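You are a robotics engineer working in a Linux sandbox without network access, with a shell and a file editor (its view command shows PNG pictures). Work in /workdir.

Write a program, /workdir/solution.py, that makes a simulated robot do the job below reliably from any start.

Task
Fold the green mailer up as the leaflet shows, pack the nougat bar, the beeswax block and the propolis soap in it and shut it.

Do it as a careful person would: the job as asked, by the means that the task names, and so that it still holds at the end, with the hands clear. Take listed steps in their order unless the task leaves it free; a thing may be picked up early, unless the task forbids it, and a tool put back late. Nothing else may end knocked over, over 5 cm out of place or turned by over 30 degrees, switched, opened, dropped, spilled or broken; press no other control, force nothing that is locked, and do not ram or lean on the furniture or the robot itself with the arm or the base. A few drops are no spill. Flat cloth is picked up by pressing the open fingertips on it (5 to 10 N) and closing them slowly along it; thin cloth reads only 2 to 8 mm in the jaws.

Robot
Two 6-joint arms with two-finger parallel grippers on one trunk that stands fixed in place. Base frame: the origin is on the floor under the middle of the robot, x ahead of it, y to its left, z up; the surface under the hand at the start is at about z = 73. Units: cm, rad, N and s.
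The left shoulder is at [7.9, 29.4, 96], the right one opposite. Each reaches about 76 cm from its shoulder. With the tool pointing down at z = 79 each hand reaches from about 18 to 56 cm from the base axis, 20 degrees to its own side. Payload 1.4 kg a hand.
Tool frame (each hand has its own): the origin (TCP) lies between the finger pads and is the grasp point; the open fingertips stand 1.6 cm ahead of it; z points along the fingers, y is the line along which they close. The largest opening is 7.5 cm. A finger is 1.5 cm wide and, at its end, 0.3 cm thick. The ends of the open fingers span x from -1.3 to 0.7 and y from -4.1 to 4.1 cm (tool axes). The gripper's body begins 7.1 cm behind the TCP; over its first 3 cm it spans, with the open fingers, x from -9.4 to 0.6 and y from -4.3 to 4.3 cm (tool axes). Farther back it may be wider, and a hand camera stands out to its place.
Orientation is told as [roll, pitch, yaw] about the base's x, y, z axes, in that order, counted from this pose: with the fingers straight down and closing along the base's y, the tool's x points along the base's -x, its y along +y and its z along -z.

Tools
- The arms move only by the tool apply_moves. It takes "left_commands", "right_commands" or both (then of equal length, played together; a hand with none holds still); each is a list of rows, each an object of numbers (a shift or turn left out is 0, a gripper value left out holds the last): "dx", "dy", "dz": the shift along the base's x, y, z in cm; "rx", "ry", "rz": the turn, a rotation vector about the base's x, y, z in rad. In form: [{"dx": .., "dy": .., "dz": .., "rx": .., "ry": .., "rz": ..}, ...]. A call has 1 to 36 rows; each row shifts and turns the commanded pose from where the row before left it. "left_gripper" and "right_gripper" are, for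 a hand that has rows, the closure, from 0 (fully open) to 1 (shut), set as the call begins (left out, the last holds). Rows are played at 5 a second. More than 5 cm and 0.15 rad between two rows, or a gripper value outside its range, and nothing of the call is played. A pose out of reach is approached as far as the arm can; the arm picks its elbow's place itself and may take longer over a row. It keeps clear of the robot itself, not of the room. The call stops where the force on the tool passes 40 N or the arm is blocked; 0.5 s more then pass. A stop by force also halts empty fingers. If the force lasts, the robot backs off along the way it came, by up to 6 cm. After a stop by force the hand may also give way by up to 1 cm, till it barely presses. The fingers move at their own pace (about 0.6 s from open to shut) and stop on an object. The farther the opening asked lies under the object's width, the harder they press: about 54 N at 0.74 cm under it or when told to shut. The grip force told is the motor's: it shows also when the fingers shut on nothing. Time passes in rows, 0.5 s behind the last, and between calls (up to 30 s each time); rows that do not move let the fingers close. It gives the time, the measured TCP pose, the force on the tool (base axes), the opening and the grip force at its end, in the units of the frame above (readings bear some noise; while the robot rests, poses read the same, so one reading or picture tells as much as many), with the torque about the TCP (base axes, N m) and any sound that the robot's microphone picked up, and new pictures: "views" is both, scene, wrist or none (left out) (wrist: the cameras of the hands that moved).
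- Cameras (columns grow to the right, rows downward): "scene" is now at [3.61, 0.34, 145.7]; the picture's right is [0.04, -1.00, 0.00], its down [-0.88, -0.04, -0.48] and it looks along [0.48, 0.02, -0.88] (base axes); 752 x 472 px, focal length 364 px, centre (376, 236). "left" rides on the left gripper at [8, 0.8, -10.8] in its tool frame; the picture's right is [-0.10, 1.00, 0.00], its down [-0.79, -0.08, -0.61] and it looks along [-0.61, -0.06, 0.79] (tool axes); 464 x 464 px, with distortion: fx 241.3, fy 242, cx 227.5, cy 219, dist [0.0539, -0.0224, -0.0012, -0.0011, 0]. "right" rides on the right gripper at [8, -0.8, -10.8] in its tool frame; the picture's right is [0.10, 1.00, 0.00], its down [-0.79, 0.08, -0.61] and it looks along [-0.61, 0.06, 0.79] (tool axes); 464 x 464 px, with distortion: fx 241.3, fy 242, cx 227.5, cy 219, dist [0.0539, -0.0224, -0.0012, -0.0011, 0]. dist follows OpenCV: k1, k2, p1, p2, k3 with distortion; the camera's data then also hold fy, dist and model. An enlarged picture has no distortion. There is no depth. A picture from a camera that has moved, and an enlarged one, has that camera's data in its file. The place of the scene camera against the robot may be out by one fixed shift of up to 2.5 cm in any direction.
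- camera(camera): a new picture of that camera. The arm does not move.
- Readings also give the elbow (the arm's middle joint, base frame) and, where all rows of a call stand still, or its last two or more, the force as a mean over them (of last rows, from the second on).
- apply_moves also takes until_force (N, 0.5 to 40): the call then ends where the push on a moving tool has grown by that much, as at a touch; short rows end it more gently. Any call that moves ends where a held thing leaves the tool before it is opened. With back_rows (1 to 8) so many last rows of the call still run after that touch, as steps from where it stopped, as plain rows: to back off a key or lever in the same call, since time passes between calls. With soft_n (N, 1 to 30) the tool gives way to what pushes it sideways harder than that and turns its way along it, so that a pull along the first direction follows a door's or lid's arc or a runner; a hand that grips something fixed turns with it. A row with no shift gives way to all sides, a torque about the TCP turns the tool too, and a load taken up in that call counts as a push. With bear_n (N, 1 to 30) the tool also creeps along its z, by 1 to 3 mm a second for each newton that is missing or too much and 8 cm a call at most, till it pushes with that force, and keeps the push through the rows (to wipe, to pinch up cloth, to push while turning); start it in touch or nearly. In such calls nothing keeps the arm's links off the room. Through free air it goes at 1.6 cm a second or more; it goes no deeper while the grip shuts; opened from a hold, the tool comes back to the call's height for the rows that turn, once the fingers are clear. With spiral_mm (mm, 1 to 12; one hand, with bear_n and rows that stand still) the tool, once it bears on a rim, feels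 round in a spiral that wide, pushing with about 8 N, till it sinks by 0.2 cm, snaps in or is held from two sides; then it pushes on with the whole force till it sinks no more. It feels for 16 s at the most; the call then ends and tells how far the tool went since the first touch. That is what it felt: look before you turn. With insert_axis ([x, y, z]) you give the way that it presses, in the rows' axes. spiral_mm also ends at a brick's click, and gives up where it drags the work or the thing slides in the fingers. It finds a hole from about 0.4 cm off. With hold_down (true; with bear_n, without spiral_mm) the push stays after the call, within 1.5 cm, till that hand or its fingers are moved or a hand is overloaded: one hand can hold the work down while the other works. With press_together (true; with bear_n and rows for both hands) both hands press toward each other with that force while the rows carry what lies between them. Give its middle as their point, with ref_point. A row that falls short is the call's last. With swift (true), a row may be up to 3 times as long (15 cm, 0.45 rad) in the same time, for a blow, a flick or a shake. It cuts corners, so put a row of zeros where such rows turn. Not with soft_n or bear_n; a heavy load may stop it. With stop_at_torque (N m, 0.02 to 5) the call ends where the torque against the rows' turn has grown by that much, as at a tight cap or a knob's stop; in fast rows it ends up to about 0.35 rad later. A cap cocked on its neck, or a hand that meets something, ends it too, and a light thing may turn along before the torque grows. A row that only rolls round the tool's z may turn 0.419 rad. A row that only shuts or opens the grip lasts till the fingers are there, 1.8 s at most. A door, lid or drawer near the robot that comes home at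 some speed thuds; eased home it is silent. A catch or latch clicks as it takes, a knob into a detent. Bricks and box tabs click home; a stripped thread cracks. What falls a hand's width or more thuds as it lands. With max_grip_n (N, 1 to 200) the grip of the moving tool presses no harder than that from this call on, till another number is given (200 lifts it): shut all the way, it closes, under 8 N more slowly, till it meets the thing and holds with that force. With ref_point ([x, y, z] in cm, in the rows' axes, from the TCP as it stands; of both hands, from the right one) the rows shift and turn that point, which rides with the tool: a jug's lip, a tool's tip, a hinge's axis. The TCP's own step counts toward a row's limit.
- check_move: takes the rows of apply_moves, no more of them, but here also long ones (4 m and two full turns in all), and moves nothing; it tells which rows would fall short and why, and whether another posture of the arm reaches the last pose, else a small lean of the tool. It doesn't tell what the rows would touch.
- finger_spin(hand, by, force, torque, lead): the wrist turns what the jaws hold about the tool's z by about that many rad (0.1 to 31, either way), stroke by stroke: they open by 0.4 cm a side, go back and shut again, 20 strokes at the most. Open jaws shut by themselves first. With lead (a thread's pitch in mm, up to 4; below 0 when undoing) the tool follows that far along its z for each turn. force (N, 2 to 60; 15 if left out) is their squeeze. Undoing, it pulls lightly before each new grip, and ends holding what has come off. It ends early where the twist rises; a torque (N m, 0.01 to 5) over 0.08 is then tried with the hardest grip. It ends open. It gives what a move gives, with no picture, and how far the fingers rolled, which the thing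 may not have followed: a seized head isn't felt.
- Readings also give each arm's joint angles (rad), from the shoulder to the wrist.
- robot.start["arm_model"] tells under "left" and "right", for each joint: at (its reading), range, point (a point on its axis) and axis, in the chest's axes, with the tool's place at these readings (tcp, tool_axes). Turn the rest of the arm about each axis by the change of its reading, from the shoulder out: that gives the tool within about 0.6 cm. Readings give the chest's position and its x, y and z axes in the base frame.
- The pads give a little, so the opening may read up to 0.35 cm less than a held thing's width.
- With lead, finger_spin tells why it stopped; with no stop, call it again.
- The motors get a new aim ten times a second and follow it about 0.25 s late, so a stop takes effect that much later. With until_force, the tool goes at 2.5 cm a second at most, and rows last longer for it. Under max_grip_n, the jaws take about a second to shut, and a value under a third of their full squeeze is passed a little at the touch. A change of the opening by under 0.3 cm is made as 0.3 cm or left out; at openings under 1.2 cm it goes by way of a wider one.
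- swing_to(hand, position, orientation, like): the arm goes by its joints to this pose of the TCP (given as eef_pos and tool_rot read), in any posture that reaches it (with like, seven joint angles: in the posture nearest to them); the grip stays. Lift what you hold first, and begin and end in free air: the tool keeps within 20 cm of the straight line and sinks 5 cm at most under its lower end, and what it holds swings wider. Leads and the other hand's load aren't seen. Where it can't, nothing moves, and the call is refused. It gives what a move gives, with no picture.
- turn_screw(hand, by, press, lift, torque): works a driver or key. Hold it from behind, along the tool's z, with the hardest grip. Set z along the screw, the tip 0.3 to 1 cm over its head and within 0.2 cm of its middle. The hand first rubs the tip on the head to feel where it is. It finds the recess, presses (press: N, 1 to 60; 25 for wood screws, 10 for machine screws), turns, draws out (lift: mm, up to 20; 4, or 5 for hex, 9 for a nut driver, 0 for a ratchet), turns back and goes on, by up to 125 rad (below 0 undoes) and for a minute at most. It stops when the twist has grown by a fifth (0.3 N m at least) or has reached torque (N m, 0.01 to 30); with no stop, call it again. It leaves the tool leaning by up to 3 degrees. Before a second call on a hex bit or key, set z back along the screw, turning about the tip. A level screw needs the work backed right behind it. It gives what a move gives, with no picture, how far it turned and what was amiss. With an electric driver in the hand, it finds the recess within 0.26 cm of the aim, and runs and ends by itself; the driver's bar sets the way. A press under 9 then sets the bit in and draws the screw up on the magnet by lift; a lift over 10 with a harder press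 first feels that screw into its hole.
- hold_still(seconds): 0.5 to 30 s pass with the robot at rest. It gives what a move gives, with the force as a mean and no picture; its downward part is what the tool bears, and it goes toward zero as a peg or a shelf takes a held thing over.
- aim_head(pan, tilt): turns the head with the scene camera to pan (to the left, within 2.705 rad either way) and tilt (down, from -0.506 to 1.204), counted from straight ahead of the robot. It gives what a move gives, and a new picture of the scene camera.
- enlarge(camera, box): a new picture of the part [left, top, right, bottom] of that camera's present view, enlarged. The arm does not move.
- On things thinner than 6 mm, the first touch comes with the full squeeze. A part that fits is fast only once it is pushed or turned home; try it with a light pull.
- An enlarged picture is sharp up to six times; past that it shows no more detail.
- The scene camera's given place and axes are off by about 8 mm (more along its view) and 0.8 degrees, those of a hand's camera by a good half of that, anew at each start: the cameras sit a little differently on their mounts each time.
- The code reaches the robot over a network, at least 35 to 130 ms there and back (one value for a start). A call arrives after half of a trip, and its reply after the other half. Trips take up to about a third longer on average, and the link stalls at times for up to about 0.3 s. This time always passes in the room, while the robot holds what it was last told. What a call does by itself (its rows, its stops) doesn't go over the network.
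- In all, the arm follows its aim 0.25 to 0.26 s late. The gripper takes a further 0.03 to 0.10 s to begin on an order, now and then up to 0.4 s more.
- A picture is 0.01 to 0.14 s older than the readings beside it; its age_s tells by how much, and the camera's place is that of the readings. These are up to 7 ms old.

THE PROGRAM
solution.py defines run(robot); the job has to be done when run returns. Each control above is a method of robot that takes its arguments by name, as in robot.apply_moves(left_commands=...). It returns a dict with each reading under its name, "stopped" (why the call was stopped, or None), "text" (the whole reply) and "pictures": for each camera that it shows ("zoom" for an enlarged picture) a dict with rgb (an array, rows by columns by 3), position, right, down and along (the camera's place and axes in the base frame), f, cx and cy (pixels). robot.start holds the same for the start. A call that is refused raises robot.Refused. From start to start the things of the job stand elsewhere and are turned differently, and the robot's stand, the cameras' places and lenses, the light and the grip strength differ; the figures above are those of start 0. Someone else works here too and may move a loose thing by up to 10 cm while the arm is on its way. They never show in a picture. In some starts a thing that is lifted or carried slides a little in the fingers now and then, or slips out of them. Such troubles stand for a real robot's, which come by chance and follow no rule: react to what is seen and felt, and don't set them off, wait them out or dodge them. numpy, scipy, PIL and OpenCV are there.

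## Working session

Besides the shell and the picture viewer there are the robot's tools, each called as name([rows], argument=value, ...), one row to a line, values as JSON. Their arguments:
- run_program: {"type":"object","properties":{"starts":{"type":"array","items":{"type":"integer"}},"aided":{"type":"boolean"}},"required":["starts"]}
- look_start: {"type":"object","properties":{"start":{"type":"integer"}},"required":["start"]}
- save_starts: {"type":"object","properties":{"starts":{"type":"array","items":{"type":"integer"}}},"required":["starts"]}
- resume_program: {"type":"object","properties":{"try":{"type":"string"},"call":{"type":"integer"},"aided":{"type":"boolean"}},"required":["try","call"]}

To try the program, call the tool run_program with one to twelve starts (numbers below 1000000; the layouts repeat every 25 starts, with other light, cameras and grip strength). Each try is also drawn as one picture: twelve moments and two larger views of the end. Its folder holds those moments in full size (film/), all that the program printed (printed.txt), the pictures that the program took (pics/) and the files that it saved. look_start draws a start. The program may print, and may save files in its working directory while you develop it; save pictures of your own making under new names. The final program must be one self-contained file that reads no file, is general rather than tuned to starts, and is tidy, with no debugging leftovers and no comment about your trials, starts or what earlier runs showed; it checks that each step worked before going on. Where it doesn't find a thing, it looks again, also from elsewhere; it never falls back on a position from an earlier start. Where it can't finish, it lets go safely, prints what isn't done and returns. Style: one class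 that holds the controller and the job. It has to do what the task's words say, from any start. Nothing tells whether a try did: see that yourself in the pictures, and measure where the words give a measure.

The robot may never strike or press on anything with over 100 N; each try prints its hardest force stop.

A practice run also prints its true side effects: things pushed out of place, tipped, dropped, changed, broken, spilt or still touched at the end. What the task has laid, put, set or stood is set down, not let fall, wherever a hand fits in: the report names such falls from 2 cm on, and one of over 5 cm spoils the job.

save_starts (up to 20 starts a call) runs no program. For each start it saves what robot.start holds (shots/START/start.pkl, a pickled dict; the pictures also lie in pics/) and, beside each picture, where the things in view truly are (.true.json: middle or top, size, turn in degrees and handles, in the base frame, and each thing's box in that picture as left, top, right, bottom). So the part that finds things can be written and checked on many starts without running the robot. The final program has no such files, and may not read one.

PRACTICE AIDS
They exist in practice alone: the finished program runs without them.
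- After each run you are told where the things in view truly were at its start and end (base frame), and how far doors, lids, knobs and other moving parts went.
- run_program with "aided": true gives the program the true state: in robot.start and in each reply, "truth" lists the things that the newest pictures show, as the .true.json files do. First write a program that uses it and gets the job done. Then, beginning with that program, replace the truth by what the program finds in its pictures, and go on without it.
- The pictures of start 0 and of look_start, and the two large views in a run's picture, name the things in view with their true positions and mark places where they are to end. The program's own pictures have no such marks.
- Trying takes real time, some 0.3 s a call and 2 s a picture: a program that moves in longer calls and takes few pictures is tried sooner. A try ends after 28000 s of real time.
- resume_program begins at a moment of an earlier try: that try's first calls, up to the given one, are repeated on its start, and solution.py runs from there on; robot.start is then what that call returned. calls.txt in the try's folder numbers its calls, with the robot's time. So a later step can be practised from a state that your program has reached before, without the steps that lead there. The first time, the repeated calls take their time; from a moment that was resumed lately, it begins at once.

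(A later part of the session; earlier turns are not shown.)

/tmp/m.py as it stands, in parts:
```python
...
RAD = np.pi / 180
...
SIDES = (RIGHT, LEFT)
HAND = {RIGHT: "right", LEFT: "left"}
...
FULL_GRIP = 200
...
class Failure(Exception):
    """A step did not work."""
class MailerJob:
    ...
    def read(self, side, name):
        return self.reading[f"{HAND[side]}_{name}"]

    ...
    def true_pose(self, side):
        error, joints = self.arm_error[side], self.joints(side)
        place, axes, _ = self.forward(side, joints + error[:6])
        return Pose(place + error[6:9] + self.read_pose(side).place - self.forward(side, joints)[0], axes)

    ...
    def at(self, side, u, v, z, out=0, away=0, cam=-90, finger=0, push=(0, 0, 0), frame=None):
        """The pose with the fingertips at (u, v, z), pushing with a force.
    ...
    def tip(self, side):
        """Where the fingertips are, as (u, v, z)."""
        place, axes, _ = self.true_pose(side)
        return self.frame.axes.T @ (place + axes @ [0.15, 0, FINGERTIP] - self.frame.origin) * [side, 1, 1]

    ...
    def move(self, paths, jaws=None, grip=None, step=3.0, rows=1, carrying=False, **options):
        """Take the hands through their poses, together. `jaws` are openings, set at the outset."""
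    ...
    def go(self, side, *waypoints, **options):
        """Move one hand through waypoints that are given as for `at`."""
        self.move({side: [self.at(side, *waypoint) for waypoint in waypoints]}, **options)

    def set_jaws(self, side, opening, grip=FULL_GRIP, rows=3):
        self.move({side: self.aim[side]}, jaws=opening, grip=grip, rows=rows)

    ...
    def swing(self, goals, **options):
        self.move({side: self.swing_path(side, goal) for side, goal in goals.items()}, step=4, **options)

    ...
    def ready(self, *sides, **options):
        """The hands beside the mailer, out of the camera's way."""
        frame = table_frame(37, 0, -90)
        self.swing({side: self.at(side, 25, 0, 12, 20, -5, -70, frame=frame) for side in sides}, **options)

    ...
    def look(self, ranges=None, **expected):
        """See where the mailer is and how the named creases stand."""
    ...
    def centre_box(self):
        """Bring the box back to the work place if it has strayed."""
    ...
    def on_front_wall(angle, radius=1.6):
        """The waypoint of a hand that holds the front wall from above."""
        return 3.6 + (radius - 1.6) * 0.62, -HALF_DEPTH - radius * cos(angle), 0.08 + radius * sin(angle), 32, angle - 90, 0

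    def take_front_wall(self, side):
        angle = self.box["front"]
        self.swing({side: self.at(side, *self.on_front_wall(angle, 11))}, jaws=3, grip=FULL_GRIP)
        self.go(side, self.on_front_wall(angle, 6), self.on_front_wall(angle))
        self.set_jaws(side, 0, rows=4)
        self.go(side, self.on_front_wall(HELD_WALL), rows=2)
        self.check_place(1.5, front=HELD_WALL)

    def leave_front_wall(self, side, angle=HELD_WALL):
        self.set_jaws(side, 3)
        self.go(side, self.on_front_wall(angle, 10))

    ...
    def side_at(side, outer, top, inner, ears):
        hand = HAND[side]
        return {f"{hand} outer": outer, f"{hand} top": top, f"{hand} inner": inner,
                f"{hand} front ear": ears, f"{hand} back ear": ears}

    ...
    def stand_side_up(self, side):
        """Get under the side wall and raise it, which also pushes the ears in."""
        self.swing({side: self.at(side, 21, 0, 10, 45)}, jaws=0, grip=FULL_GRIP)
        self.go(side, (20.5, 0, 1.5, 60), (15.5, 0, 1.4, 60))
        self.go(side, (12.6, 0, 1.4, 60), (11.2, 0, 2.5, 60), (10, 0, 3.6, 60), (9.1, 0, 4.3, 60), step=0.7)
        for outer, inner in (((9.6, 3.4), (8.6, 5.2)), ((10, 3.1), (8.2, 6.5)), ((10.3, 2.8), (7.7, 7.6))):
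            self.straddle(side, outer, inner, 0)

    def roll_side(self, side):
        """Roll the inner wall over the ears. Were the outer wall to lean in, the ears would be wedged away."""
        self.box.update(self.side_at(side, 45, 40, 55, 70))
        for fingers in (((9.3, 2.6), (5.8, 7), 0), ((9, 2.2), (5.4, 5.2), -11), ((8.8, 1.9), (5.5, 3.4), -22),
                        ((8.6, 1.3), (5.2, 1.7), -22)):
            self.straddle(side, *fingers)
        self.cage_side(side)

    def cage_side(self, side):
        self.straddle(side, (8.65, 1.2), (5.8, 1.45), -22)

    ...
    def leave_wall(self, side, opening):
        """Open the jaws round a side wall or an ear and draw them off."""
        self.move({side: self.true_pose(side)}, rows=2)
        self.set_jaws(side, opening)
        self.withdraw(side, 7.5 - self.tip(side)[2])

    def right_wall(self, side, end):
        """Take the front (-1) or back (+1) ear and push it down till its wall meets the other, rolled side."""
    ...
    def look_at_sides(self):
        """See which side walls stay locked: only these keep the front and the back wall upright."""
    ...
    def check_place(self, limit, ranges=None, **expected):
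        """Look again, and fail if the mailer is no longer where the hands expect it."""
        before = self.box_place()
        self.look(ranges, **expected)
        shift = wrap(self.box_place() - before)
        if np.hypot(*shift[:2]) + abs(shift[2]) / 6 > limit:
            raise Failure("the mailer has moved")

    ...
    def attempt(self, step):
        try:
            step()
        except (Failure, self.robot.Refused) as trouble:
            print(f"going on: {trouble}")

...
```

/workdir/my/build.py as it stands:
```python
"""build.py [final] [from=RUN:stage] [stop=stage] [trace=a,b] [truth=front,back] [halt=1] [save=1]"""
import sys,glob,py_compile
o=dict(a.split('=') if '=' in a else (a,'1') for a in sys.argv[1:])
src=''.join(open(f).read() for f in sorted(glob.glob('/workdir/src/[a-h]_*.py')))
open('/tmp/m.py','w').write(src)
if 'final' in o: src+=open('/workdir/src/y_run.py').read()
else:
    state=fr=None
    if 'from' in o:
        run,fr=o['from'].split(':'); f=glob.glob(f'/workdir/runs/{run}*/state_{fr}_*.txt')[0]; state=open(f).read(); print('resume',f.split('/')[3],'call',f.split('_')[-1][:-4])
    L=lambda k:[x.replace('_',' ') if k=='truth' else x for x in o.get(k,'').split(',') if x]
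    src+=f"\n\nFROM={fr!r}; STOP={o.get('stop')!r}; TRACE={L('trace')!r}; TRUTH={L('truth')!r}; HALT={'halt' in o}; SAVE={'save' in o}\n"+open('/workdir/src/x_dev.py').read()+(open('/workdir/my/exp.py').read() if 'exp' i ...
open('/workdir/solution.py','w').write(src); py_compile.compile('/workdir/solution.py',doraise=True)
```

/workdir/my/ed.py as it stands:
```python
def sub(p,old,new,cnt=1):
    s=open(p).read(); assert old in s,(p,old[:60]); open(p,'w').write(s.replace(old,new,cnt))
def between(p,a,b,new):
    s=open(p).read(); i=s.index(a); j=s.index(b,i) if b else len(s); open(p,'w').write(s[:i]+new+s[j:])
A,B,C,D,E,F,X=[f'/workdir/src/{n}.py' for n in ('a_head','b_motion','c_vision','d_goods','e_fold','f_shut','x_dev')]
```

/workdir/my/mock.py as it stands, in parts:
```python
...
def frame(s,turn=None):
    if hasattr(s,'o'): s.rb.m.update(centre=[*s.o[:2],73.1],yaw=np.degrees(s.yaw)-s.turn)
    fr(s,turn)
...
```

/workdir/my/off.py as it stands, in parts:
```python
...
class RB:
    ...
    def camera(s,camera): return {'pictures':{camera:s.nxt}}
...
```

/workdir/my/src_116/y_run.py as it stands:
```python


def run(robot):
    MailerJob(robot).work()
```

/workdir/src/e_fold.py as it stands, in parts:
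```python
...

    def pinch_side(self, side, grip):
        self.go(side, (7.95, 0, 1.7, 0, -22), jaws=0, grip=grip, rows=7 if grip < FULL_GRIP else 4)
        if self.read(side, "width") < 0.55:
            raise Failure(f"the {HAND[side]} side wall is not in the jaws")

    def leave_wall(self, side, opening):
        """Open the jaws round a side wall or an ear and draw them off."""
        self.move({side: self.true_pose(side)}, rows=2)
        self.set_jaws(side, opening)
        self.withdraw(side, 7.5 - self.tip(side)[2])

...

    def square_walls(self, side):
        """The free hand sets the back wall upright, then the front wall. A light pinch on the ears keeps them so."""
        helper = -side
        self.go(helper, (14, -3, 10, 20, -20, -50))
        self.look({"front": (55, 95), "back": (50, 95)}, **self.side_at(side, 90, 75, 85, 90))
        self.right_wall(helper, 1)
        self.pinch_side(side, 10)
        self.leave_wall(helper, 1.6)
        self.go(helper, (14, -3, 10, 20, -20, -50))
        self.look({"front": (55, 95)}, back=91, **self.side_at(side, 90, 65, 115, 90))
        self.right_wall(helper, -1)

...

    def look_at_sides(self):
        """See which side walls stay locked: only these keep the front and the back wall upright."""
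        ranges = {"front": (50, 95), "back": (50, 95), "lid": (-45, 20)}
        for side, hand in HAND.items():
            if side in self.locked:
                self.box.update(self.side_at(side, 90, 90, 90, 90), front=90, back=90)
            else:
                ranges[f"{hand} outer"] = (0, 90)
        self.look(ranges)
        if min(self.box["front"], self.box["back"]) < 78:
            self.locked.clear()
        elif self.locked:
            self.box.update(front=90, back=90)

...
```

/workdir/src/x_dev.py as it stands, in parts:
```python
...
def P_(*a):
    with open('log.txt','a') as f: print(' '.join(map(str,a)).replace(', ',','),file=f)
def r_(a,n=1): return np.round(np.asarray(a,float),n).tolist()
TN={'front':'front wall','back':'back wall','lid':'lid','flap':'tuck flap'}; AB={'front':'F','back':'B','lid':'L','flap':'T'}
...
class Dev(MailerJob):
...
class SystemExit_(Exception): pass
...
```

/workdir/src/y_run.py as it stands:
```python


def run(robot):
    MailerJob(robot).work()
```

```bash
cd /workdir && ls runs | tail -14 && for r in runs/126* runs/125*; do echo $r; cut -c1-170 $r/log.txt | head -40; done; sed -n 385,418p my/src_116/e_fold.py
```

```text
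115_start107
115_start109
115_start112
115_start118
117_start112
118_start112
119_start112
120_start112
121_start112
122_start112
123_start112
124_start103
125_start103
126_start103
runs/126_start103
== lock_sides call 246 t 0
 L251 take_front_wall:1257 [41.5,-0.1,-86.7] 0.99 d[-0.6,0.3,0.3] t1
  WALLS 264 rolled F=82.9 B=59.4 Rt=73.7 t 0
 L268 square_walls:1399 [41.6,0.1,-85.0] 0.99 d[-0.7,0.3,1.0] F=84/83 B=56/60
  WALLS 277 righted F=75.4 Rt=66.7 t 0
 L283 square_walls:1404 [42.2,0.3,-83.4] 0.98 d[-0.6,0.3,0.6] F=78/77
  WALLS 291 righted F=89.9 B=89.6 Rt=63.2 t 0
start [8.08,-0.76,1.48] Fz 0 w 0.86 g 28.1 F=89.9 B=89.6 Rt=63.2 Ri=116.5
10N z1 [7.98,-0.08,1.22] Fz 13 w 0.86 g 27.8 F=89.7 B=89.5 Rt=63.6 Ri=116.1
10N z0.5 [8.04,-0.13,1.09] Fz 22 w 0.86 g 27.5 F=89.6 B=89.4 Rt=63.8 Ri=116.0
10N z0 [8.11,-0.1,0.92] Fz 29 w 0.86 g 28.3 F=89.6 B=89.4 Rt=65.6 Ri=114.3
10N z-0.3 [8.09,-0.08,0.67] Fz 30 w 0.88 g 28.6 F=89.6 B=89.4 Rt=68.5 Ri=111.5
16N [7.98,0.04,1.14] Fz 0 w 0.86 g 28.0 F=89.7 B=89.2 Rt=69.0 Ri=111.0
16N z0.5 [7.96,-0.03,0.85] Fz 18 w 0.86 g 28.5 F=89.6 B=89.2 Rt=69.1 Ri=111.0
16N z-0.3 [8.02,-0.04,0.59] Fz 29 w 0.88 g 28.7 F=89.5 B=89.1 Rt=70.7 Ri=109.4
21N [7.96,0.09,0.92] Fz 2 w 0.86 g 28.8 F=89.6 B=89.1 Rt=71.4 Ri=108.8
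21N z0.3 [7.94,0.01,0.71] Fz 18 w 0.86 g 28.1 F=89.5 B=89.0 Rt=71.5 Ri=108.7
21N z-0.4 [8.01,-0.04,0.54] Fz 28 w 0.88 g 29.1 F=89.5 B=89.0 Rt=72.8 Ri=107.4
open [7.87,0.06,0.92] Fz 0 w 1.26 g 0.0 F=89.6 B=79.4 Rt=71.4 Ri=107.3
up [7.81,0.17,1.57] Fz -1 w 1.26 g 0.0 F=89.6 B=79.4 Rt=71.2 Ri=107.5
21N [7.9,0.09,1.57] Fz -1 w 0.88 g 24.3 F=89.7 B=79.4 Rt=70.3 Ri=109.8
21N z0.5 [7.96,0.01,1.13] Fz 25 w 0.88 g 24.6 F=89.6 B=79.5 Rt=70.7 Ri=109.5
21N z-0.3 [7.93,0.18,0.45] Fz 23 w 0.9 g 21.4 F=89.6 B=79.5 Rt=71.8 Ri=108.4
END 342 453.7 5
F=90 B=80 Lfe=95 Lbe=69 Lo=34 Lt=1 Li=1 Rfe=90 Ro=90 Rt=72 Ri=108 Rw=0
runs/125_start103
== lock_sides call 246 t 0
 L251 take_front_wall:1257 [41.5,0.1,-86.8] 0.99 d[-0.6,0.3,0.2]
  259 lock_side:1433 l[3.7,-4.8,1.8] e[0.0,0.1,0.1] F[3,-3,3] w0.2 Rt=6 Ri=4 Ro=90
  WALLS 265 rolled F=82.7 B=59.3 Rt=74.0 t 0
  269 square_walls:1398 l[13.8,-3.0,10.1] e[-0.2,-0.0,0.1] F[1,-1,1] w3.0 Rt=73 Ri=81 Ro=88
 L270 square_walls:1399 [41.6,0.3,-85.4] 0.99 d[-0.7,0.2,0.6] F=82/81 B=56/59
  WALLS 279 righted F=75.5 Rt=66.5 t 0
  281 square_walls:1401 r[7.8,-0.1,1.4] e[-0.1,-0.0,-0.3] F[1,-2,-1] w1.0 Rt=68 Ri=111 Ro=90
  286 square_walls:1403 l[13.9,-3.0,10.1] e[-0.1,0.0,0.1] F[-1,2,-3] w1.6 Rt=63 Ri=117 Ro=90
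 L287 square_walls:1404 [42.2,0.4,-84.2] 0.98 d[-0.6,0.2,0.8] F=77/77
  WALLS 295 righted F=90.0 B=89.5 Rt=62.8 t 0
  297 push_tab_home:1412 r[8.0,-0.2,1.5] e[0.0,-0.2,-0.2] F[1,-3,2] w0.8 Rt=63 Ri=117 Ro=90
  299 push_tab_home:1413 r[8.0,-0.2,1.5] e[0.0,-0.2,-0.2] F[2,-4,0] w0.8 Rt=63 Ri=117 Ro=90
  301 push_tab_home:1415 r[8.0,-0.1,1.2] e[0.1,-0.1,0.2] F[4,-5,9] w0.8 Rt=63 Ri=117 Ro=90
  303 push_tab_home:1415 r[8.0,-0.2,1.1] e[0.1,-0.2,0.6] F[2,-8,19] w0.8 Rt=63 Ri=117 Ro=90
  305 push_tab_home:1415 r[8.1,-0.3,0.6] e[0.2,-0.3,0.8] F[4,-9,31] w0.8 Rt=64 Ri=116 Ro=90
  307 push_tab_home:1418 r[8.0,-0.2,1.1] e[0.1,-0.1,0.5] F[1,-4,20] w0.8 Rt=65 Ri=115 Ro=90
  WALLS 308 pushed F=89.8 B=89.2 Rt=65.2 t 0
  313 push_tab_home:1906 l[7.0,-0.1,6.1] e[-0.0,-0.1,0.1] F[1,-3,2] w1.6 Rt=65 Ri=115 Ro=90
  WALLS 318 end F=89.6 Rt=65.3 t 0
END 318 441.3 5
F=90 Lfe=83 Lbe=82 Lo=34 Lt=1 Li=1 Lw=0 Rfe=90 Ro=90 Rt=65 Ri=115
    def roll_side(self, side):
        """Stand the side wall up and roll its inner part over the ears."""
        def jaws_at(outer, inner, away):
            du, dz = np.subtract(inner, outer)
            opening = np.hypot(du, dz)
            self.go(side, (outer[0], 0, outer[1], np.arctan2(dz, -du) / RAD, away, -90, -opening / 2),
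                    jaws=opening, rows=4)

        self.go(side, (21, 0, 10, 45), (20.5, 0, 1.5, 60), (15.5, 0, 1.4, 60), jaws=0)
        self.go(side, (12.6, 0, 1.4, 60), (11.2, 0, 2.5, 60), (10, 0, 3.6, 60), step=0.7)
        self.go(side, (9.5, 0, 6.4, 60), (8.5, 0, 7.5, 50))
        for fingers in (((11.5, 3.6), (7.5, 8), 0), ((8.7, 2.4), (5, 6.8), 0), ((8.6, 2.2), (4.7, 4.9), -11),
                        ((8.6, 1.9), (5.1, 2.9), -22), ((8.6, 1.3), (4.9, 1.5), -22), ((8.55, 1.2), (5.6, 1.2), -22)):
            jaws_at(*fingers)

    def push_tab_home(self, side):
        """Pinch the rolled wall and slide the fingers down it, harder each time, till its tab clicks."""
        self.heard.clear()
        for squeeze, lowest in ((21, -0.2), (25, -0.35), (29, -0.45), (33, -0.5)):
            self.go(side, (7.95, 0, 1.7, 0, -22), jaws=0, grip=FULL_GRIP, rows=4)
            if self.read(side, "width") < 0.55:
                return False
            self.set_jaws(side, 0, squeeze, rows=2)
            for z in (1, 0.5, lowest):
                self.attempt(lambda: self.go(side, (7.9, 0, z, 0, -22), rows=3))
                if any("click" in sound for sound in self.heard) and z < 1:
                    break
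            self.go(side, (7.9, 0, self.tip(side)[2], 0, -22), rows=2)
            if any("click" in sound for sound in self.heard):
                return True
            self.set_jaws(side, 1.8)
            self.go(side, (7.9, 0, 1.7, 0, -22))
        return False
```

```bash
cd /workdir && cat > my/exp.py <<'E'
ZP=2.7
def show(self,side,tag):
    self.robot.camera(camera='scene'); fr=set(self.robot.fresh)
    self.robot.camera(camera='right'); fr|=self.robot.fresh
    P_(tag,r_(self.tip(side),2),'Fz',round(self.read(side,'contact_force')[2]),'w',self.read(side,'width'),'g',self.read(side,'grasp_force'),*(f"{AB[k]}={self.robot.tr[TN[k]]['now']:.1f}" for k in ('front','back','right top','right inner') if TN[k] in fr))
    if any('click' in h for h in self.heard): P_('CLICK'); raise SystemExit_()
def pinch_side(self,side,grip):
    self.go(side,(7.95,0,1.7,0,-22),jaws=1.5,rows=3); show(self,side,'1.5')
    self.go(side,(7.95,0,ZP,0,-22),rows=3); show(self,side,'up')
    self.set_jaws(side,0,rows=4); show(self,side,'full')
def push_tab_home(self,side,*a):
    show(self,side,'start')
    self.set_jaws(side,0,20); show(self,side,'20N')
    for z in (1.7,1.2,.7,.2,-.3):
        self.attempt(lambda: self.go(side,(7.9,0,z,0,-22),rows=3)); show(self,side,f'z{z}')
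    raise SystemExit_()
Dev.push_tab_home=push_tab_home; Dev.pinch_side=pinch_side
E
python my/build.py from=115_start103:lock_sides exp halt
```

```text
resume 115_start103 call 246
```

resume_program(try="115_start103", call=246, aided=true)

```text
start 103: the program ran to its end; ended at 439 s after 73 calls; force stops 0; side effects: parcel left front ear is still touched; parcel right side is still touched; parcel right inner is still touched; picture: runs/127_start103/film.png
truly, at the start (base frame, cm): green mailer middle [38.0, -0.6, 73.1], turned -79.0 degrees; nougat bar middle [59.1, 16.4, 73.8], turned 119.0 degrees; green mailer inside top [38.3, -0.6, 73.3], turned -79.0 degrees; beeswax block middle [46.9, 19.9, 73.8], turned -128.0 degrees; propolis soap middle [57.5, -19.3, 73.9], turned 123.0 degrees; green mailer left inner wall middle [34.8, 15.2, 73.1], turned to 0.0 degrees (shut 90.0, open 0.0); green mailer left wall top middle [35.3, 12.6, 73.1], turned to -0.0 degrees (shut 90.0, open 0.0); green mailer left outer wall middle [35.8, 9.9, 73.1], turned to -0.0 degrees (shut 90.0, open 0.0); green mailer left back ear middle [42.8, 10.5, 73.1], turned to 0.0 degrees (shut 90.0, open 0.0); green mailer left front ear middle [29.2, 7.8, 73.1], turned to -0.0 degrees (shut 90.0, open 0.0); green mailer left lid wing middle [49.9, 10.8, 73.1], turned to 0.0 degrees (shut 90.0, open 0.0); green mailer front wall middle [31.1, -2.0, 73.1], turned to 0.0 degrees (shut 90.0, open 0.0); green mailer right front ear middle [33.1, -11.8, 73.1], turned to -0.0 degrees (shut 90.0, open 0.0); green mailer back wall middle [44.9, 0.8, 73.1], turned to -0.0 degrees (shut 90.0, open 0.0); green mailer right outer wall middle [40.1, -11.2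, 73.1], turned to -0.0 degrees (shut 90.0, open 0.0); green mailer lid middle [51.6, 2.1, 73.1], turned to -0.0 degrees (shut 90.0, open 0.0)
truly, at the end (base frame, cm): green mailer middle [43.3, 0.3, 73.2], turned -82.0 degrees; green mailer inside top [43.7, 0.4, 73.3], turned -82.0 degrees; beeswax block middle [40.8, 36.6, 73.8], turned 165.0 degrees; propolis soap middle [40.4, -36.9, 73.9], turned -165.0 degrees; green mailer left front ear middle [39.6, 7.6, 75.4], turned to 95.6 degrees (shut 90.0, open 0.0); green mailer right outer wall middle [44.5, -7.9, 75.6], turned to 90.4 degrees (shut 90.0, open 0.0); green mailer right inner wall middle [44.4, -7.3, 75.8], turned to 110.0 degrees (shut 90.0, open 0.0); green mailer right front ear middle [41.8, -8.0, 75.4], turned to 89.8 degrees (shut 90.0, open 0.0); green mailer right wall top middle [44.5, -7.6, 78.1], turned to 70.2 degrees (shut 90.0, open 0.0); green mailer left outer wall middle [41.8, 10.6, 74.5], turned to 30.5 degrees (shut 90.0, open 0.0); green mailer left back ear middle [44.8, 8.8, 75.4], turned to 83.9 degrees (shut 90.0, open 0.0); green mailer left wall top middle [41.5, 12.9, 75.9], turned to 1.3 degrees (shut 90.0, open 0.0); green mailer left inner wall middle [41.2, 15.1, 77.3], turned to 1.3 degrees (shut 90.0, open 0.0); green mailer front wall middle [38.8, -0.4, 75.6], turned to 90.9 degrees (shut 90.0, open 0.0); green mailer back wall middle [47.9, 1.0, 75.6], turned to 90.8 degrees (shut 90.0, open 0.0); green mailer right lid wing middle [50.3, -7.7, 82.3], turned to 0.0 degrees (shut 90.0, open 0.0)
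truly, parts that move: green mailer left inner wall turns from 90 (shut) to 0 (open) degrees: 0 at the start, 0 to 1.4 on the way, 1.3 at the end; green mailer left wall top turns from 90 (shut) to 0 (open) degrees: -0 at the start, -0 to 1.4 on the way, 1.3 at the end; green mailer left outer wall turns from 90 (shut) to 0 (open) degrees: -0 at the start, -0 to 39.6 on the way, 30.5 at the end; green mailer left back ear turns from 90 (shut) to 0 (open) degrees: 0 at the start, 0 to 95.3 on the way, 83.9 at the end; green mailer left front ear turns from 90 (shut) to 0 (open) degrees: -0 at the start, -0 to 95.6 on the way, 95.6 at the end; green mailer left lid wing turns from 90 (shut) to 0 (open) degrees: 0 at the start, 0 to 0.1 on the way, 0.1 at the end; green mailer front wall turns from 90 (shut) to 0 (open) degrees: 0 at the start, 0 to 91.9 on the way, 90.9 at the end; green mailer right front ear turns from 90 (shut) to 0 (open) degrees: -0 at the start, -0 to 109.8 on the way, 89.8 at the end
```

```bash
cd /workdir && cut -c1-150 runs/127*/log.txt | head -40
```

```text
== lock_sides call 246 t 0
 L251 take_front_wall:1257 [41.5,-0.1,-86.7] 0.99 d[-0.6,0.3,0.3] t1
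  WALLS 264 rolled F=83.0 B=59.3 Rt=73.8 t 0
 L268 square_walls:1399 [41.6,0.1,-85.4] 0.99 d[-0.6,0.2,0.6] F=82/81 B=56/60
  WALLS 277 righted F=75.4 Rt=66.6 t 0
1.5 [7.69,0.02,1.49] Fz -1 w 1.41 g 2.6 F=75.6 B=90.5 Rt=66.7 Ri=106.1
up [7.81,-0.03,2.34] Fz -3 w 1.39 g 2.0 F=75.7 B=91.8 Rt=64.4 Ri=107.4
full [7.97,-0.12,2.3] Fz 0 w 0.84 g 54.6 F=76.3 B=91.8 Rt=63.3 Ri=116.4
 L291 square_walls:1404 [42.2,0.1,-83.8] 0.98 d[-0.4,0.2,1.2] t2 F=80/77
  WALLS 298 righted F=90.6 B=91.2 Rt=63.0 t 2
start [8.23,-1.03,2.35] Fz 0 w 0.82 g 53.8 F=90.6 B=91.2 Rt=63.0 Ri=116.7
20N [8.23,-0.99,2.43] Fz 0 w 0.86 g 24.0 F=90.7 B=91.1 Rt=62.8 Ri=116.9
z1.7 [7.87,-0.05,1.81] Fz 7 w 0.86 g 24.5 F=90.5 B=91.0 Rt=63.1 Ri=116.6
z1.2 [7.87,-0.03,1.56] Fz 17 w 0.86 g 24.4 F=90.9 B=90.9 Rt=63.4 Ri=116.3
z0.7 [7.82,-0.03,1.37] Fz 23 w 0.88 g 22.0 F=90.9 B=90.9 Rt=65.1 Ri=114.7
z0.2 [7.82,0.17,0.86] Fz 21 w 0.88 g 19.2 F=90.9 B=90.8 Rt=67.9 Ri=112.1
z-0.3 [7.78,0.28,0.39] Fz 22 w 0.9 g 20.6 F=90.9 B=90.8 Rt=69.9 Ri=110.2
END 318 438.7 5
F=91 B=91 Lfe=96 Lbe=84 Lo=30 Lt=1 Li=1 Rfe=90 Ro=90 Rt=70 Ri=110 Rw=0
```

```bash
cd /workdir && cat > my/exp.py <<'E'
def show(self,side,tag):
    self.robot.camera(camera='scene'); fr=set(self.robot.fresh)
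    self.robot.camera(camera='right'); fr|=self.robot.fresh
    a=self.frame.axes.T@self.true_pose(side).axes[:,2]
    P_(tag,r_(self.tip(side),2),'out',r_(np.arctan2(-a[0],-a[2])/RAD),'Fz',round(self.read(side,'contact_force')[2]),'w',self.read(side,'width'),'g',self.read(side,'grasp_force'),*(f"{AB[k]}={self.robot.tr[TN[k]]['now']:.1f}" for k in ('front','back','right outer','right top','right inner') if TN[k] in fr),'t',self.robot.tr['green mailer']['tilt'])
    if any('click' in h for h in self.heard): P_('CLICK'); raise SystemExit_()
def pinch_side(self,side,grip):
    self.go(side,(7.95,0,1.7,0,-22),jaws=0,grip=FULL_GRIP,rows=4); show(self,side,'full')
def push_tab_home(self,side,*a):
    show(self,side,'start')
    self.leave_wall(-side,1.6); self.go(-side,(14,-3,10,20,-20,-50)); show(self,side,'left')
    z=self.tip(side)[2]
    for o in (0,-6,-12,-18,-24,-30):
        self.attempt(lambda: self.go(side,(7.95,0,z,o,-22,-90,0,(0,0,-14)),rows=3)); show(self,side,f'o{o}')
    raise SystemExit_()
Dev.push_tab_home=push_tab_home; Dev.pinch_side=pinch_side
E
python my/build.py from=115_start103:lock_sides exp halt
```

```text
resume 115_start103 call 246
```

resume_program(try="115_start103", call=246, aided=true)

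```text
start 103: the program ran to its end; ended at 438 s after 67 calls; force stops 0; side effects: parcel right side is still touched; parcel right inner is still touched; picture: runs/128_start103/film.png
truly, at the start (base frame, cm): green mailer middle [38.0, -0.6, 73.1], turned -79.0 degrees; nougat bar middle [59.1, 16.4, 73.8], turned 119.0 degrees; green mailer inside top [38.3, -0.6, 73.3], turned -79.0 degrees; beeswax block middle [46.9, 19.9, 73.8], turned -128.0 degrees; propolis soap middle [57.5, -19.3, 73.9], turned 123.0 degrees; green mailer left inner wall middle [34.8, 15.2, 73.1], turned to 0.0 degrees (shut 90.0, open 0.0); green mailer left wall top middle [35.3, 12.6, 73.1], turned to -0.0 degrees (shut 90.0, open 0.0); green mailer left outer wall middle [35.8, 9.9, 73.1], turned to -0.0 degrees (shut 90.0, open 0.0); green mailer left back ear middle [42.8, 10.5, 73.1], turned to 0.0 degrees (shut 90.0, open 0.0); green mailer left front ear middle [29.2, 7.8, 73.1], turned to -0.0 degrees (shut 90.0, open 0.0); green mailer left lid wing middle [49.9, 10.8, 73.1], turned to 0.0 degrees (shut 90.0, open 0.0); green mailer front wall middle [31.1, -2.0, 73.1], turned to 0.0 degrees (shut 90.0, open 0.0); green mailer right front ear middle [33.1, -11.8, 73.1], turned to -0.0 degrees (shut 90.0, open 0.0); green mailer back wall middle [44.9, 0.8, 73.1], turned to -0.0 degrees (shut 90.0, open 0.0); green mailer right outer wall middle [40.1, -11.2, 73.1], turned to -0.0 degrees (shut 90.0, open 0.0); green mailer lid middle [51.6, 2.1, 73.1], turned to -0.0 degrees (shut 90.0, open 0.0)
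truly, at the end (base frame, cm): green mailer middle [43.5, 3.4, 73.1], turned -82.0 degrees; nougat bar middle [40.2, 48.6, 73.8], turned 165.0 degrees; green mailer inside top [43.9, 3.4, 73.3], turned -82.0 degrees; beeswax block middle [40.8, 36.6, 73.8], turned 165.0 degrees; green mailer right front ear middle [42.0, -4.9, 75.4], turned to 89.9 degrees (shut 90.0, open 0.0); green mailer right outer wall middle [44.7, -4.9, 75.6], turned to 90.6 degrees (shut 90.0, open 0.0); green mailer right inner wall middle [44.6, -4.2, 75.7], turned to 99.2 degrees (shut 90.0, open 0.0); green mailer right wall top middle [44.6, -4.5, 78.0], turned to 81.4 degrees (shut 90.0, open 0.0); green mailer front wall middle [38.9, 2.7, 75.5], turned to 90.1 degrees (shut 90.0, open 0.0); green mailer left inner wall middle [41.5, 18.0, 77.5], turned to 1.0 degrees (shut 90.0, open 0.0); green mailer left wall top middle [41.8, 15.9, 76.0], turned to 0.9 degrees (shut 90.0, open 0.0); green mailer left front ear middle [39.8, 11.1, 75.4], turned to 83.4 degrees (shut 90.0, open 0.0); green mailer right lid wing middle [50.6, -4.6, 82.3], turned to 0.0 degrees (shut 90.0, open 0.0); green mailer back wall middle [48.2, 4.0, 75.6], turned to 89.8 degrees (shut 90.0, open 0.0); green mailer left lid wing middle [48.2, 13.0, 82.3], turned to 0.1 degrees (shut 90.0, open 0.0); green mailer left outer wall middle [42.1, 13.6, 74.5], turned to 33.6 degrees (shut 90.0, open 0.0)
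truly, parts that move: green mailer left inner wall turns from 90 (shut) to 0 (open) degrees: 0 at the start, 0 to 1.4 on the way, 1 at the end; green mailer left wall top turns from 90 (shut) to 0 (open) degrees: -0 at the start, -0 to 1.4 on the way, 0.9 at the end; green mailer left outer wall turns from 90 (shut) to 0 (open) degrees: -0 at the start, -0 to 39.6 on the way, 33.6 at the end; green mailer left back ear turns from 90 (shut) to 0 (open) degrees: 0 at the start, 0 to 95.8 on the way, 83.2 at the end; green mailer left front ear turns from 90 (shut) to 0 (open) degrees: -0 at the start, -0 to 93.9 on the way, 83.4 at the end; green mailer left lid wing turns from 90 (shut) to 0 (open) degrees: 0 at the start, 0 to 0.1 on the way, 0.1 at the end; green mailer front wall turns from 90 (shut) to 0 (open) degrees: 0 at the start, 0 to 91.9 on the way, 90.1 at the end; green mailer right front ear turns from 90 (shut) to 0 (open) degrees: -0 at the start, -0 to 109.4 on the way, 89.9 at the end
```

```bash
cd /workdir && cut -c1-150 runs/128*/log.txt | head -40
```

```text
== lock_sides call 246 t 0
 L251 take_front_wall:1257 [41.5,-0.1,-86.7] 0.99 d[-0.6,0.3,0.3] t1
  WALLS 264 rolled F=82.9 B=59.4 Rt=73.6 t 0
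 L268 square_walls:1399 [41.6,0.0,-85.2] 0.99 d[-0.7,0.2,0.8] F=83/82 B=56/60
  WALLS 277 righted F=75.5 Rt=66.2 t 0
full [7.85,-0.08,1.42] out 0.1 Fz -1 w 0.84 g 41.8 F=75.8 B=90.8 Ro=89.9 Rt=69.2 Ri=110.8 t 1
 L285 square_walls:1404 [42.5,0.2,-83.7] 0.98 d[-0.5,0.3,1.3] t1 F=78/77
  WALLS 292 righted F=90.5 B=90.3 Rt=68.7 t 1
start [8.2,-1.15,1.44] out -1.3 Fz -1 w 0.84 g 41.7 F=90.5 B=90.3 Ro=90.1 Rt=68.7 Ri=111.4 t 1
left [8.15,-1.11,1.46] out -1.2 Fz 0 w 0.84 g 40.9 F=90.1 B=89.9 Ro=90.1 Rt=68.4 Ri=111.6 t 1
o0 [8.18,-0.97,0.89] out -1.1 Fz 15 w 0.84 g 41.6 F=90.1 B=89.8 Ro=90.5 Rt=68.9 Ri=111.2 t 0
o-6 [7.31,-0.8,0.94] out -3.8 Fz 13 w 0.92 g 45.8 F=90.1 B=89.8 Ro=90.5 Rt=71.5 Ri=108.8 t 0
o-12 [5.84,-0.55,0.9] out -5.6 Fz 16 w 1.01 g 50.1 F=90.1 B=89.8 Ro=90.6 Rt=74.2 Ri=106.1 t 0
  heard click push_tab_home:1916
o-18 [4.99,-0.18,0.82] out -9.0 Fz 17 w 1.24 g 55.1 F=90.1 B=89.8 Ro=90.6 Rt=81.4 Ri=99.2 t 0
CLICK
END 312 437.1 5
F=90 B=90 Lfe=83 Lo=34 Lt=1 Li=1 Lw=0 Rfe=90 Ro=91 Rt=81 Ri=99 Rw=0
```

```bash
cd /workdir && cat > /tmp/e.py <<'E'
exec(open('my/ed.py').read())
s=open(E).read()
i=s.index("    def pinch_side(self, side, grip):"); j=s.index("    def leave_wall(self")
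s=s[:i]+'''    def pinch_side(self, side):
        self.go(side, (7.95, 0, 1.7, 0, -22), jaws=0, grip=FULL_GRIP, rows=4)
        if self.read(side, "width") < 0.55:
            raise Failure(f"the {HAND[side]} side wall is not in the jaws")

'''+s[j:]
i=s.index("    def square_walls(self, side):"); j=s.index("    def look_at_sides(self):")
s=s[:i]+'''    def step_back(self, side, opening):
        self.leave_wall(side, opening)
        self.go(side, (14, -3, 10, 20, -20, -50))

    def square_walls(self, side):
        """The free hand sets the back wall upright, then the front wall. A pinch on the ears keeps them so."""
        helper = -side
        self.look({"front": (55, 95), "back": (50, 95)}, **self.side_at(side, 90, 75, 85, 90))
        self.right_wall(helper, 1)
        self.pinch_side(side)
        self.step_back(helper, 1.6)
        self.look({"front": (55, 95)}, back=91, **self.side_at(side, 90, 65, 115, 90))
        self.right_wall(helper, -1)
        self.step_back(helper, 1.6)

    def push_tab_home(self, side):
        """Tilt the pinching hand inward, so that its inner pad drags the inner wall down. True if the tab clicks."""
        def tilted(tilt, torque):
            pose = self.at(side, u, v, z, -tilt, -22, push=(0, 0, -17))
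            return pose._replace(wrench=pose.wrench - np.r_[0, 0, 0, side * torque * self.frame.axes[:, 1]])

        u, v, z = self.tip(side)
        self.heard.clear()
        self.move({side: tilted(0, 0)}, rows=2)
        for tilt, torque in ((4, 140), (8, 230), (11, 260), (14, 280)):
            clicked = any("click" in sound for sound in self.heard)
            self.attempt(lambda: self.move({side: tilted(tilt, torque)}, rows=3))
            if clicked:
                break
        self.move({side: [tilted(0, 0), self.at(side, u, v, z - 0.3, 0, -22)]}, rows=2)
        return any("click" in sound for sound in self.heard)

    def lock_side(self, side):
        helper, first = -side, not self.locked
        self.centre_box()
        if first:
            self.take_front_wall(helper)
        else:
            self.swing({helper: self.at(helper, 8.5, -3.3, 9, 4, -22)}, jaws=3.6, grip=FULL_GRIP)
            self.go(helper, (7.95, 0, 1.7, 0, -22))
            self.pinch_side(helper)
            self.check_place(1.5)
        self.stand_side_up(side)
        if first:
            self.go(helper, self.on_front_wall(83), rows=3)
        self.roll_side(side)
        if first:
            self.leave_front_wall(helper, 83)
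            self.go(helper, (14, -3, 10, 20, -20, -50))
        else:
            self.step_back(helper, 3.6)
        for _ in range(2):
            if first:
                self.square_walls(side)
            else:
                self.pinch_side(side)
            if self.push_tab_home(side):
                break
            self.set_jaws(side, 1.8)
            self.cage_side(side)
        else:
            raise Failure(f"the {HAND[side]} side wall did not click")
        self.locked.add(side)
        self.step_back(side, 3.6)
        self.ready(*SIDES)
        self.look_at_sides()

'''+s[j:]
open(E,'w').write(s)
E
python /tmp/e.py; grep -n "E *=" my/ed.py | head -3; python my/build.py from=115_start103:lock_sides stop=pack_goods halt trace=push_tab_home truth=right_top,left_top
```

```text
resume 115_start103 call 246
```

resume_program(try="115_start103", call=246, aided=true)

```text
start 103: the program ran to its end; ended at 512 s after 119 calls; force stops 0; side effects: none; picture: runs/129_start103/film.png
truly, at the start (base frame, cm): green mailer middle [38.0, -0.6, 73.1], turned -79.0 degrees; nougat bar middle [59.1, 16.4, 73.8], turned 119.0 degrees; green mailer inside top [38.3, -0.6, 73.3], turned -79.0 degrees; beeswax block middle [46.9, 19.9, 73.8], turned -128.0 degrees; propolis soap middle [57.5, -19.3, 73.9], turned 123.0 degrees; green mailer left inner wall middle [34.8, 15.2, 73.1], turned to 0.0 degrees (shut 90.0, open 0.0); green mailer left wall top middle [35.3, 12.6, 73.1], turned to -0.0 degrees (shut 90.0, open 0.0); green mailer left outer wall middle [35.8, 9.9, 73.1], turned to -0.0 degrees (shut 90.0, open 0.0); green mailer left back ear middle [42.8, 10.5, 73.1], turned to 0.0 degrees (shut 90.0, open 0.0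); green mailer left front ear middle [29.2, 7.8, 73.1], turned to -0.0 degrees (shut 90.0, open 0.0); green mailer left lid wing middle [49.9, 10.8, 73.1], turned to 0.0 degrees (shut 90.0, open 0.0); green mailer front wall middle [31.1, -2.0, 73.1], turned to 0.0 degrees (shut 90.0, open 0.0); green mailer right front ear middle [33.1, -11.8, 73.1], turned to -0.0 degrees (shut 90.0, open 0.0); green mailer back wall middle [44.9, 0.8, 73.1], turned to -0.0 degrees (shut 90.0, open 0.0); green mailer right outer wall middle [40.1, -11.2, 73.1], turned to -0.0 degrees (shut 90.0, open 0.0); green mailer lid middle [51.6, 2.1, 73.1], turned to -0.0 degrees (shut 90.0, open 0.0)
truly, at the end (base frame, cm): green mailer middle [40.2, -0.4, 73.1], turned -88.0 degrees; nougat bar middle [40.2, 48.6, 73.8], turned 165.0 degrees; green mailer inside top [40.6, -0.4, 73.3], turned -88.0 degrees; beeswax block middle [40.8, 36.6, 73.8], turned 165.0 degrees; propolis soap middle [40.4, -36.9, 73.9], turned -165.0 degrees; green mailer left lid wing middle [46.2, 8.7, 82.3], turned to -1.5 degrees (shut 90.0, open 0.0); green mailer right lid wing middle [46.7, -9.1, 82.3], turned to 0.0 degrees (shut 90.0, open 0.0); green mailer right wall top middle [40.5, -8.4, 78.0], turned to 82.8 degrees (shut 90.0, open 0.0); green mailer left wall top middle [40.0, 7.7, 78.0], turned to 81.8 degrees (shut 90.0, open 0.0); green mailer right outer wall middle [40.5, -8.7, 75.6], turned to 89.4 degrees (shut 90.0, open 0.0); green mailer left outer wall middle [40.0, 8.0, 75.6], turned to 89.4 degrees (shut 90.0, open 0.0); green mailer right inner wall middle [40.5, -8.0, 75.7], turned to 96.3 degrees (shut 90.0, open 0.0); green mailer left front ear middle [37.3, 7.6, 75.4], turned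 to 89.4 degrees (shut 90.0, open 0.0); green mailer left inner wall middle [40.0, 7.3, 75.7], turned to 97.3 degrees (shut 90.0, open 0.0); green mailer left back ear middle [42.7, 7.7, 75.4], turned to 89.3 degrees (shut 90.0, open 0.0); green mailer lid middle [46.4, -0.2, 82.2], turned to -17.6 degrees (shut 90.0, open 0.0)
truly, parts that move: green mailer left inner wall turns from 90 (shut) to 0 (open) degrees: 0 at the start, 0 to 113.1 on the way, 97.3 at the end; green mailer left wall top turns from 90 (shut) to 0 (open) degrees: -0 at the start, -0 to 99.4 on the way, 81.8 at the end; green mailer left outer wall turns from 90 (shut) to 0 (open) degrees: -0 at the start, -0 to 90.6 on the way, 89.4 at the end; green mailer left back ear turns from 90 (shut) to 0 (open) degrees: 0 at the start, 0 to 95.7 on the way, 89.3 at the end; green mailer left front ear turns from 90 (shut) to 0 (open) degrees: -0 at the start, -0 to 94.1 on the way, 89.4 at the end; green mailer left lid wing turns from 90 (shut) to 0 (open) degrees: 0 at the start, -1.5 to 0.1 on the way, -1.5 at the end; green mailer front wall turns from 90 (shut) to 0 (open) degrees: 0 at the start, 0 to 91.8 on the way, 90.1 at the end; green mailer right front ear turns from 90 (shut) to 0 (open) degrees: -0 at the start, -0 to 109.6 on the way, 89.4 at the end
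```

```bash
cd /workdir && cut -c1-150 runs/129*/log.txt | head -50
```

```text
== lock_sides call 246 t 0
 L251 take_front_wall:1257 [41.5,-0.1,-86.7] 0.99 d[-0.6,0.3,0.3] t1
  WALLS 264 rolled F=82.9 B=59.4 Rt=73.4 t 0
 L268 square_walls:1402 [41.6,0.1,-85.0] 0.99 d[-0.7,0.2,1.0] F=84/83 B=56/60
  WALLS 277 righted F=75.4 Rt=66.7 t 0
 L283 square_walls:1406 [42.0,0.1,-83.5] 0.98 d[-0.6,0.3,1.5] t1 F=77/77
  WALLS 291 righted F=90.3 B=89.8 Rt=69.7 t 1
  297 push_tab_home:1418 r[8.2,-1.1,0.9] e[0.0,-0.3,-0.5] F[-2,2,16] w0.8 Rt=70 Lt=1
  299 push_tab_home:1421 r[8.2,-1.1,0.9] e[0.1,-0.4,-0.5] F[2,3,14] w0.9 Rt=73 Lt=1
  301 push_tab_home:1421 r[8.4,-1.1,1.0] e[0.2,-0.3,-0.4] F[3,1,15] w1.1 Rt=79 Lt=1
  heard click push_tab_home:1421
  303 push_tab_home:1421 r[8.4,-1.1,1.0] e[0.3,-0.3,-0.4] F[2,1,15] w1.3 Rt=85 Lt=1
  305 push_tab_home:1421 r[8.6,-0.9,1.0] e[0.5,-0.2,-0.4] F[3,-2,15] w1.6 Rt=89 Lt=1
  307 push_tab_home:1424 r[8.0,-0.7,1.0] e[-0.0,0.1,-0.1] F[-2,3,1] w0.8 Rt=86 Lt=1
  WALLS 308 pushed F=89.9 B=89.4 Rt=85.5 t 0
 L314 look_at_sides:1470 [41.7,0.1,-82.3] 0.99 d[-0.6,0.2,0.7] F=90 B=90 L=-18 Lfe(74/83) Lbe(66/82) Lo=33/34
 L324 carry:1239 [40.0,-0.1,-89.3] 0.99 d[-0.6,0.2,0.7] Lfe(74/83) Lbe(66/82)
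 L328 lock_side:1436 [39.9,-0.0,-88.9] 0.99 d[-0.6,0.3,0.1] Lfe(74/83) Lbe(66/82)
  WALLS 340 rolled F=90.0 B=89.4 Rt=84.0 t 0
  347 push_tab_home:1418 l[8.0,-0.5,1.5] e[0.1,-0.5,-0.3] F[3,-1,13] w0.8 Rt=83 Lt=67
  349 push_tab_home:1421 l[8.3,-0.5,1.5] e[0.4,-0.5,-0.3] F[3,-1,11] w0.9 Rt=83 Lt=72
  351 push_tab_home:1421 l[8.4,-0.5,1.6] e[0.5,-0.5,-0.2] F[1,1,12] w1.1 Rt=83 Lt=76
  heard click push_tab_home:1421
  353 push_tab_home:1421 l[8.5,-0.5,1.6] e[0.6,-0.5,-0.1] F[1,2,13] w1.3 Rt=83 Lt=82
  355 push_tab_home:1421 l[8.5,-0.4,1.6] e[0.6,-0.4,-0.2] F[2,3,13] w1.5 Rt=83 Lt=89
  357 push_tab_home:1424 l[8.0,-0.3,1.5] e[0.1,-0.3,0.1] F[1,-3,3] w0.9 Rt=83 Lt=82
  WALLS 358 pushed F=90.1 B=88.6 Rt=82.8 t 0
 L364 look_at_sides:1470 [39.6,-0.1,-87.9] 0.99 d[-0.6,0.3,0.1] F=91 B=89 L=-18/-18 Lt(90/82) Li(90/97) Rt(90/83)
== pack_goods call 364 t 511.6
END 364 511.6 4
Lfe=89 Lbe=89 Lo=89 Lt=82 Li=97 Lw=-2 Rfe=89 Ro=89 Rt=83 Ri=96 Rw=0
```

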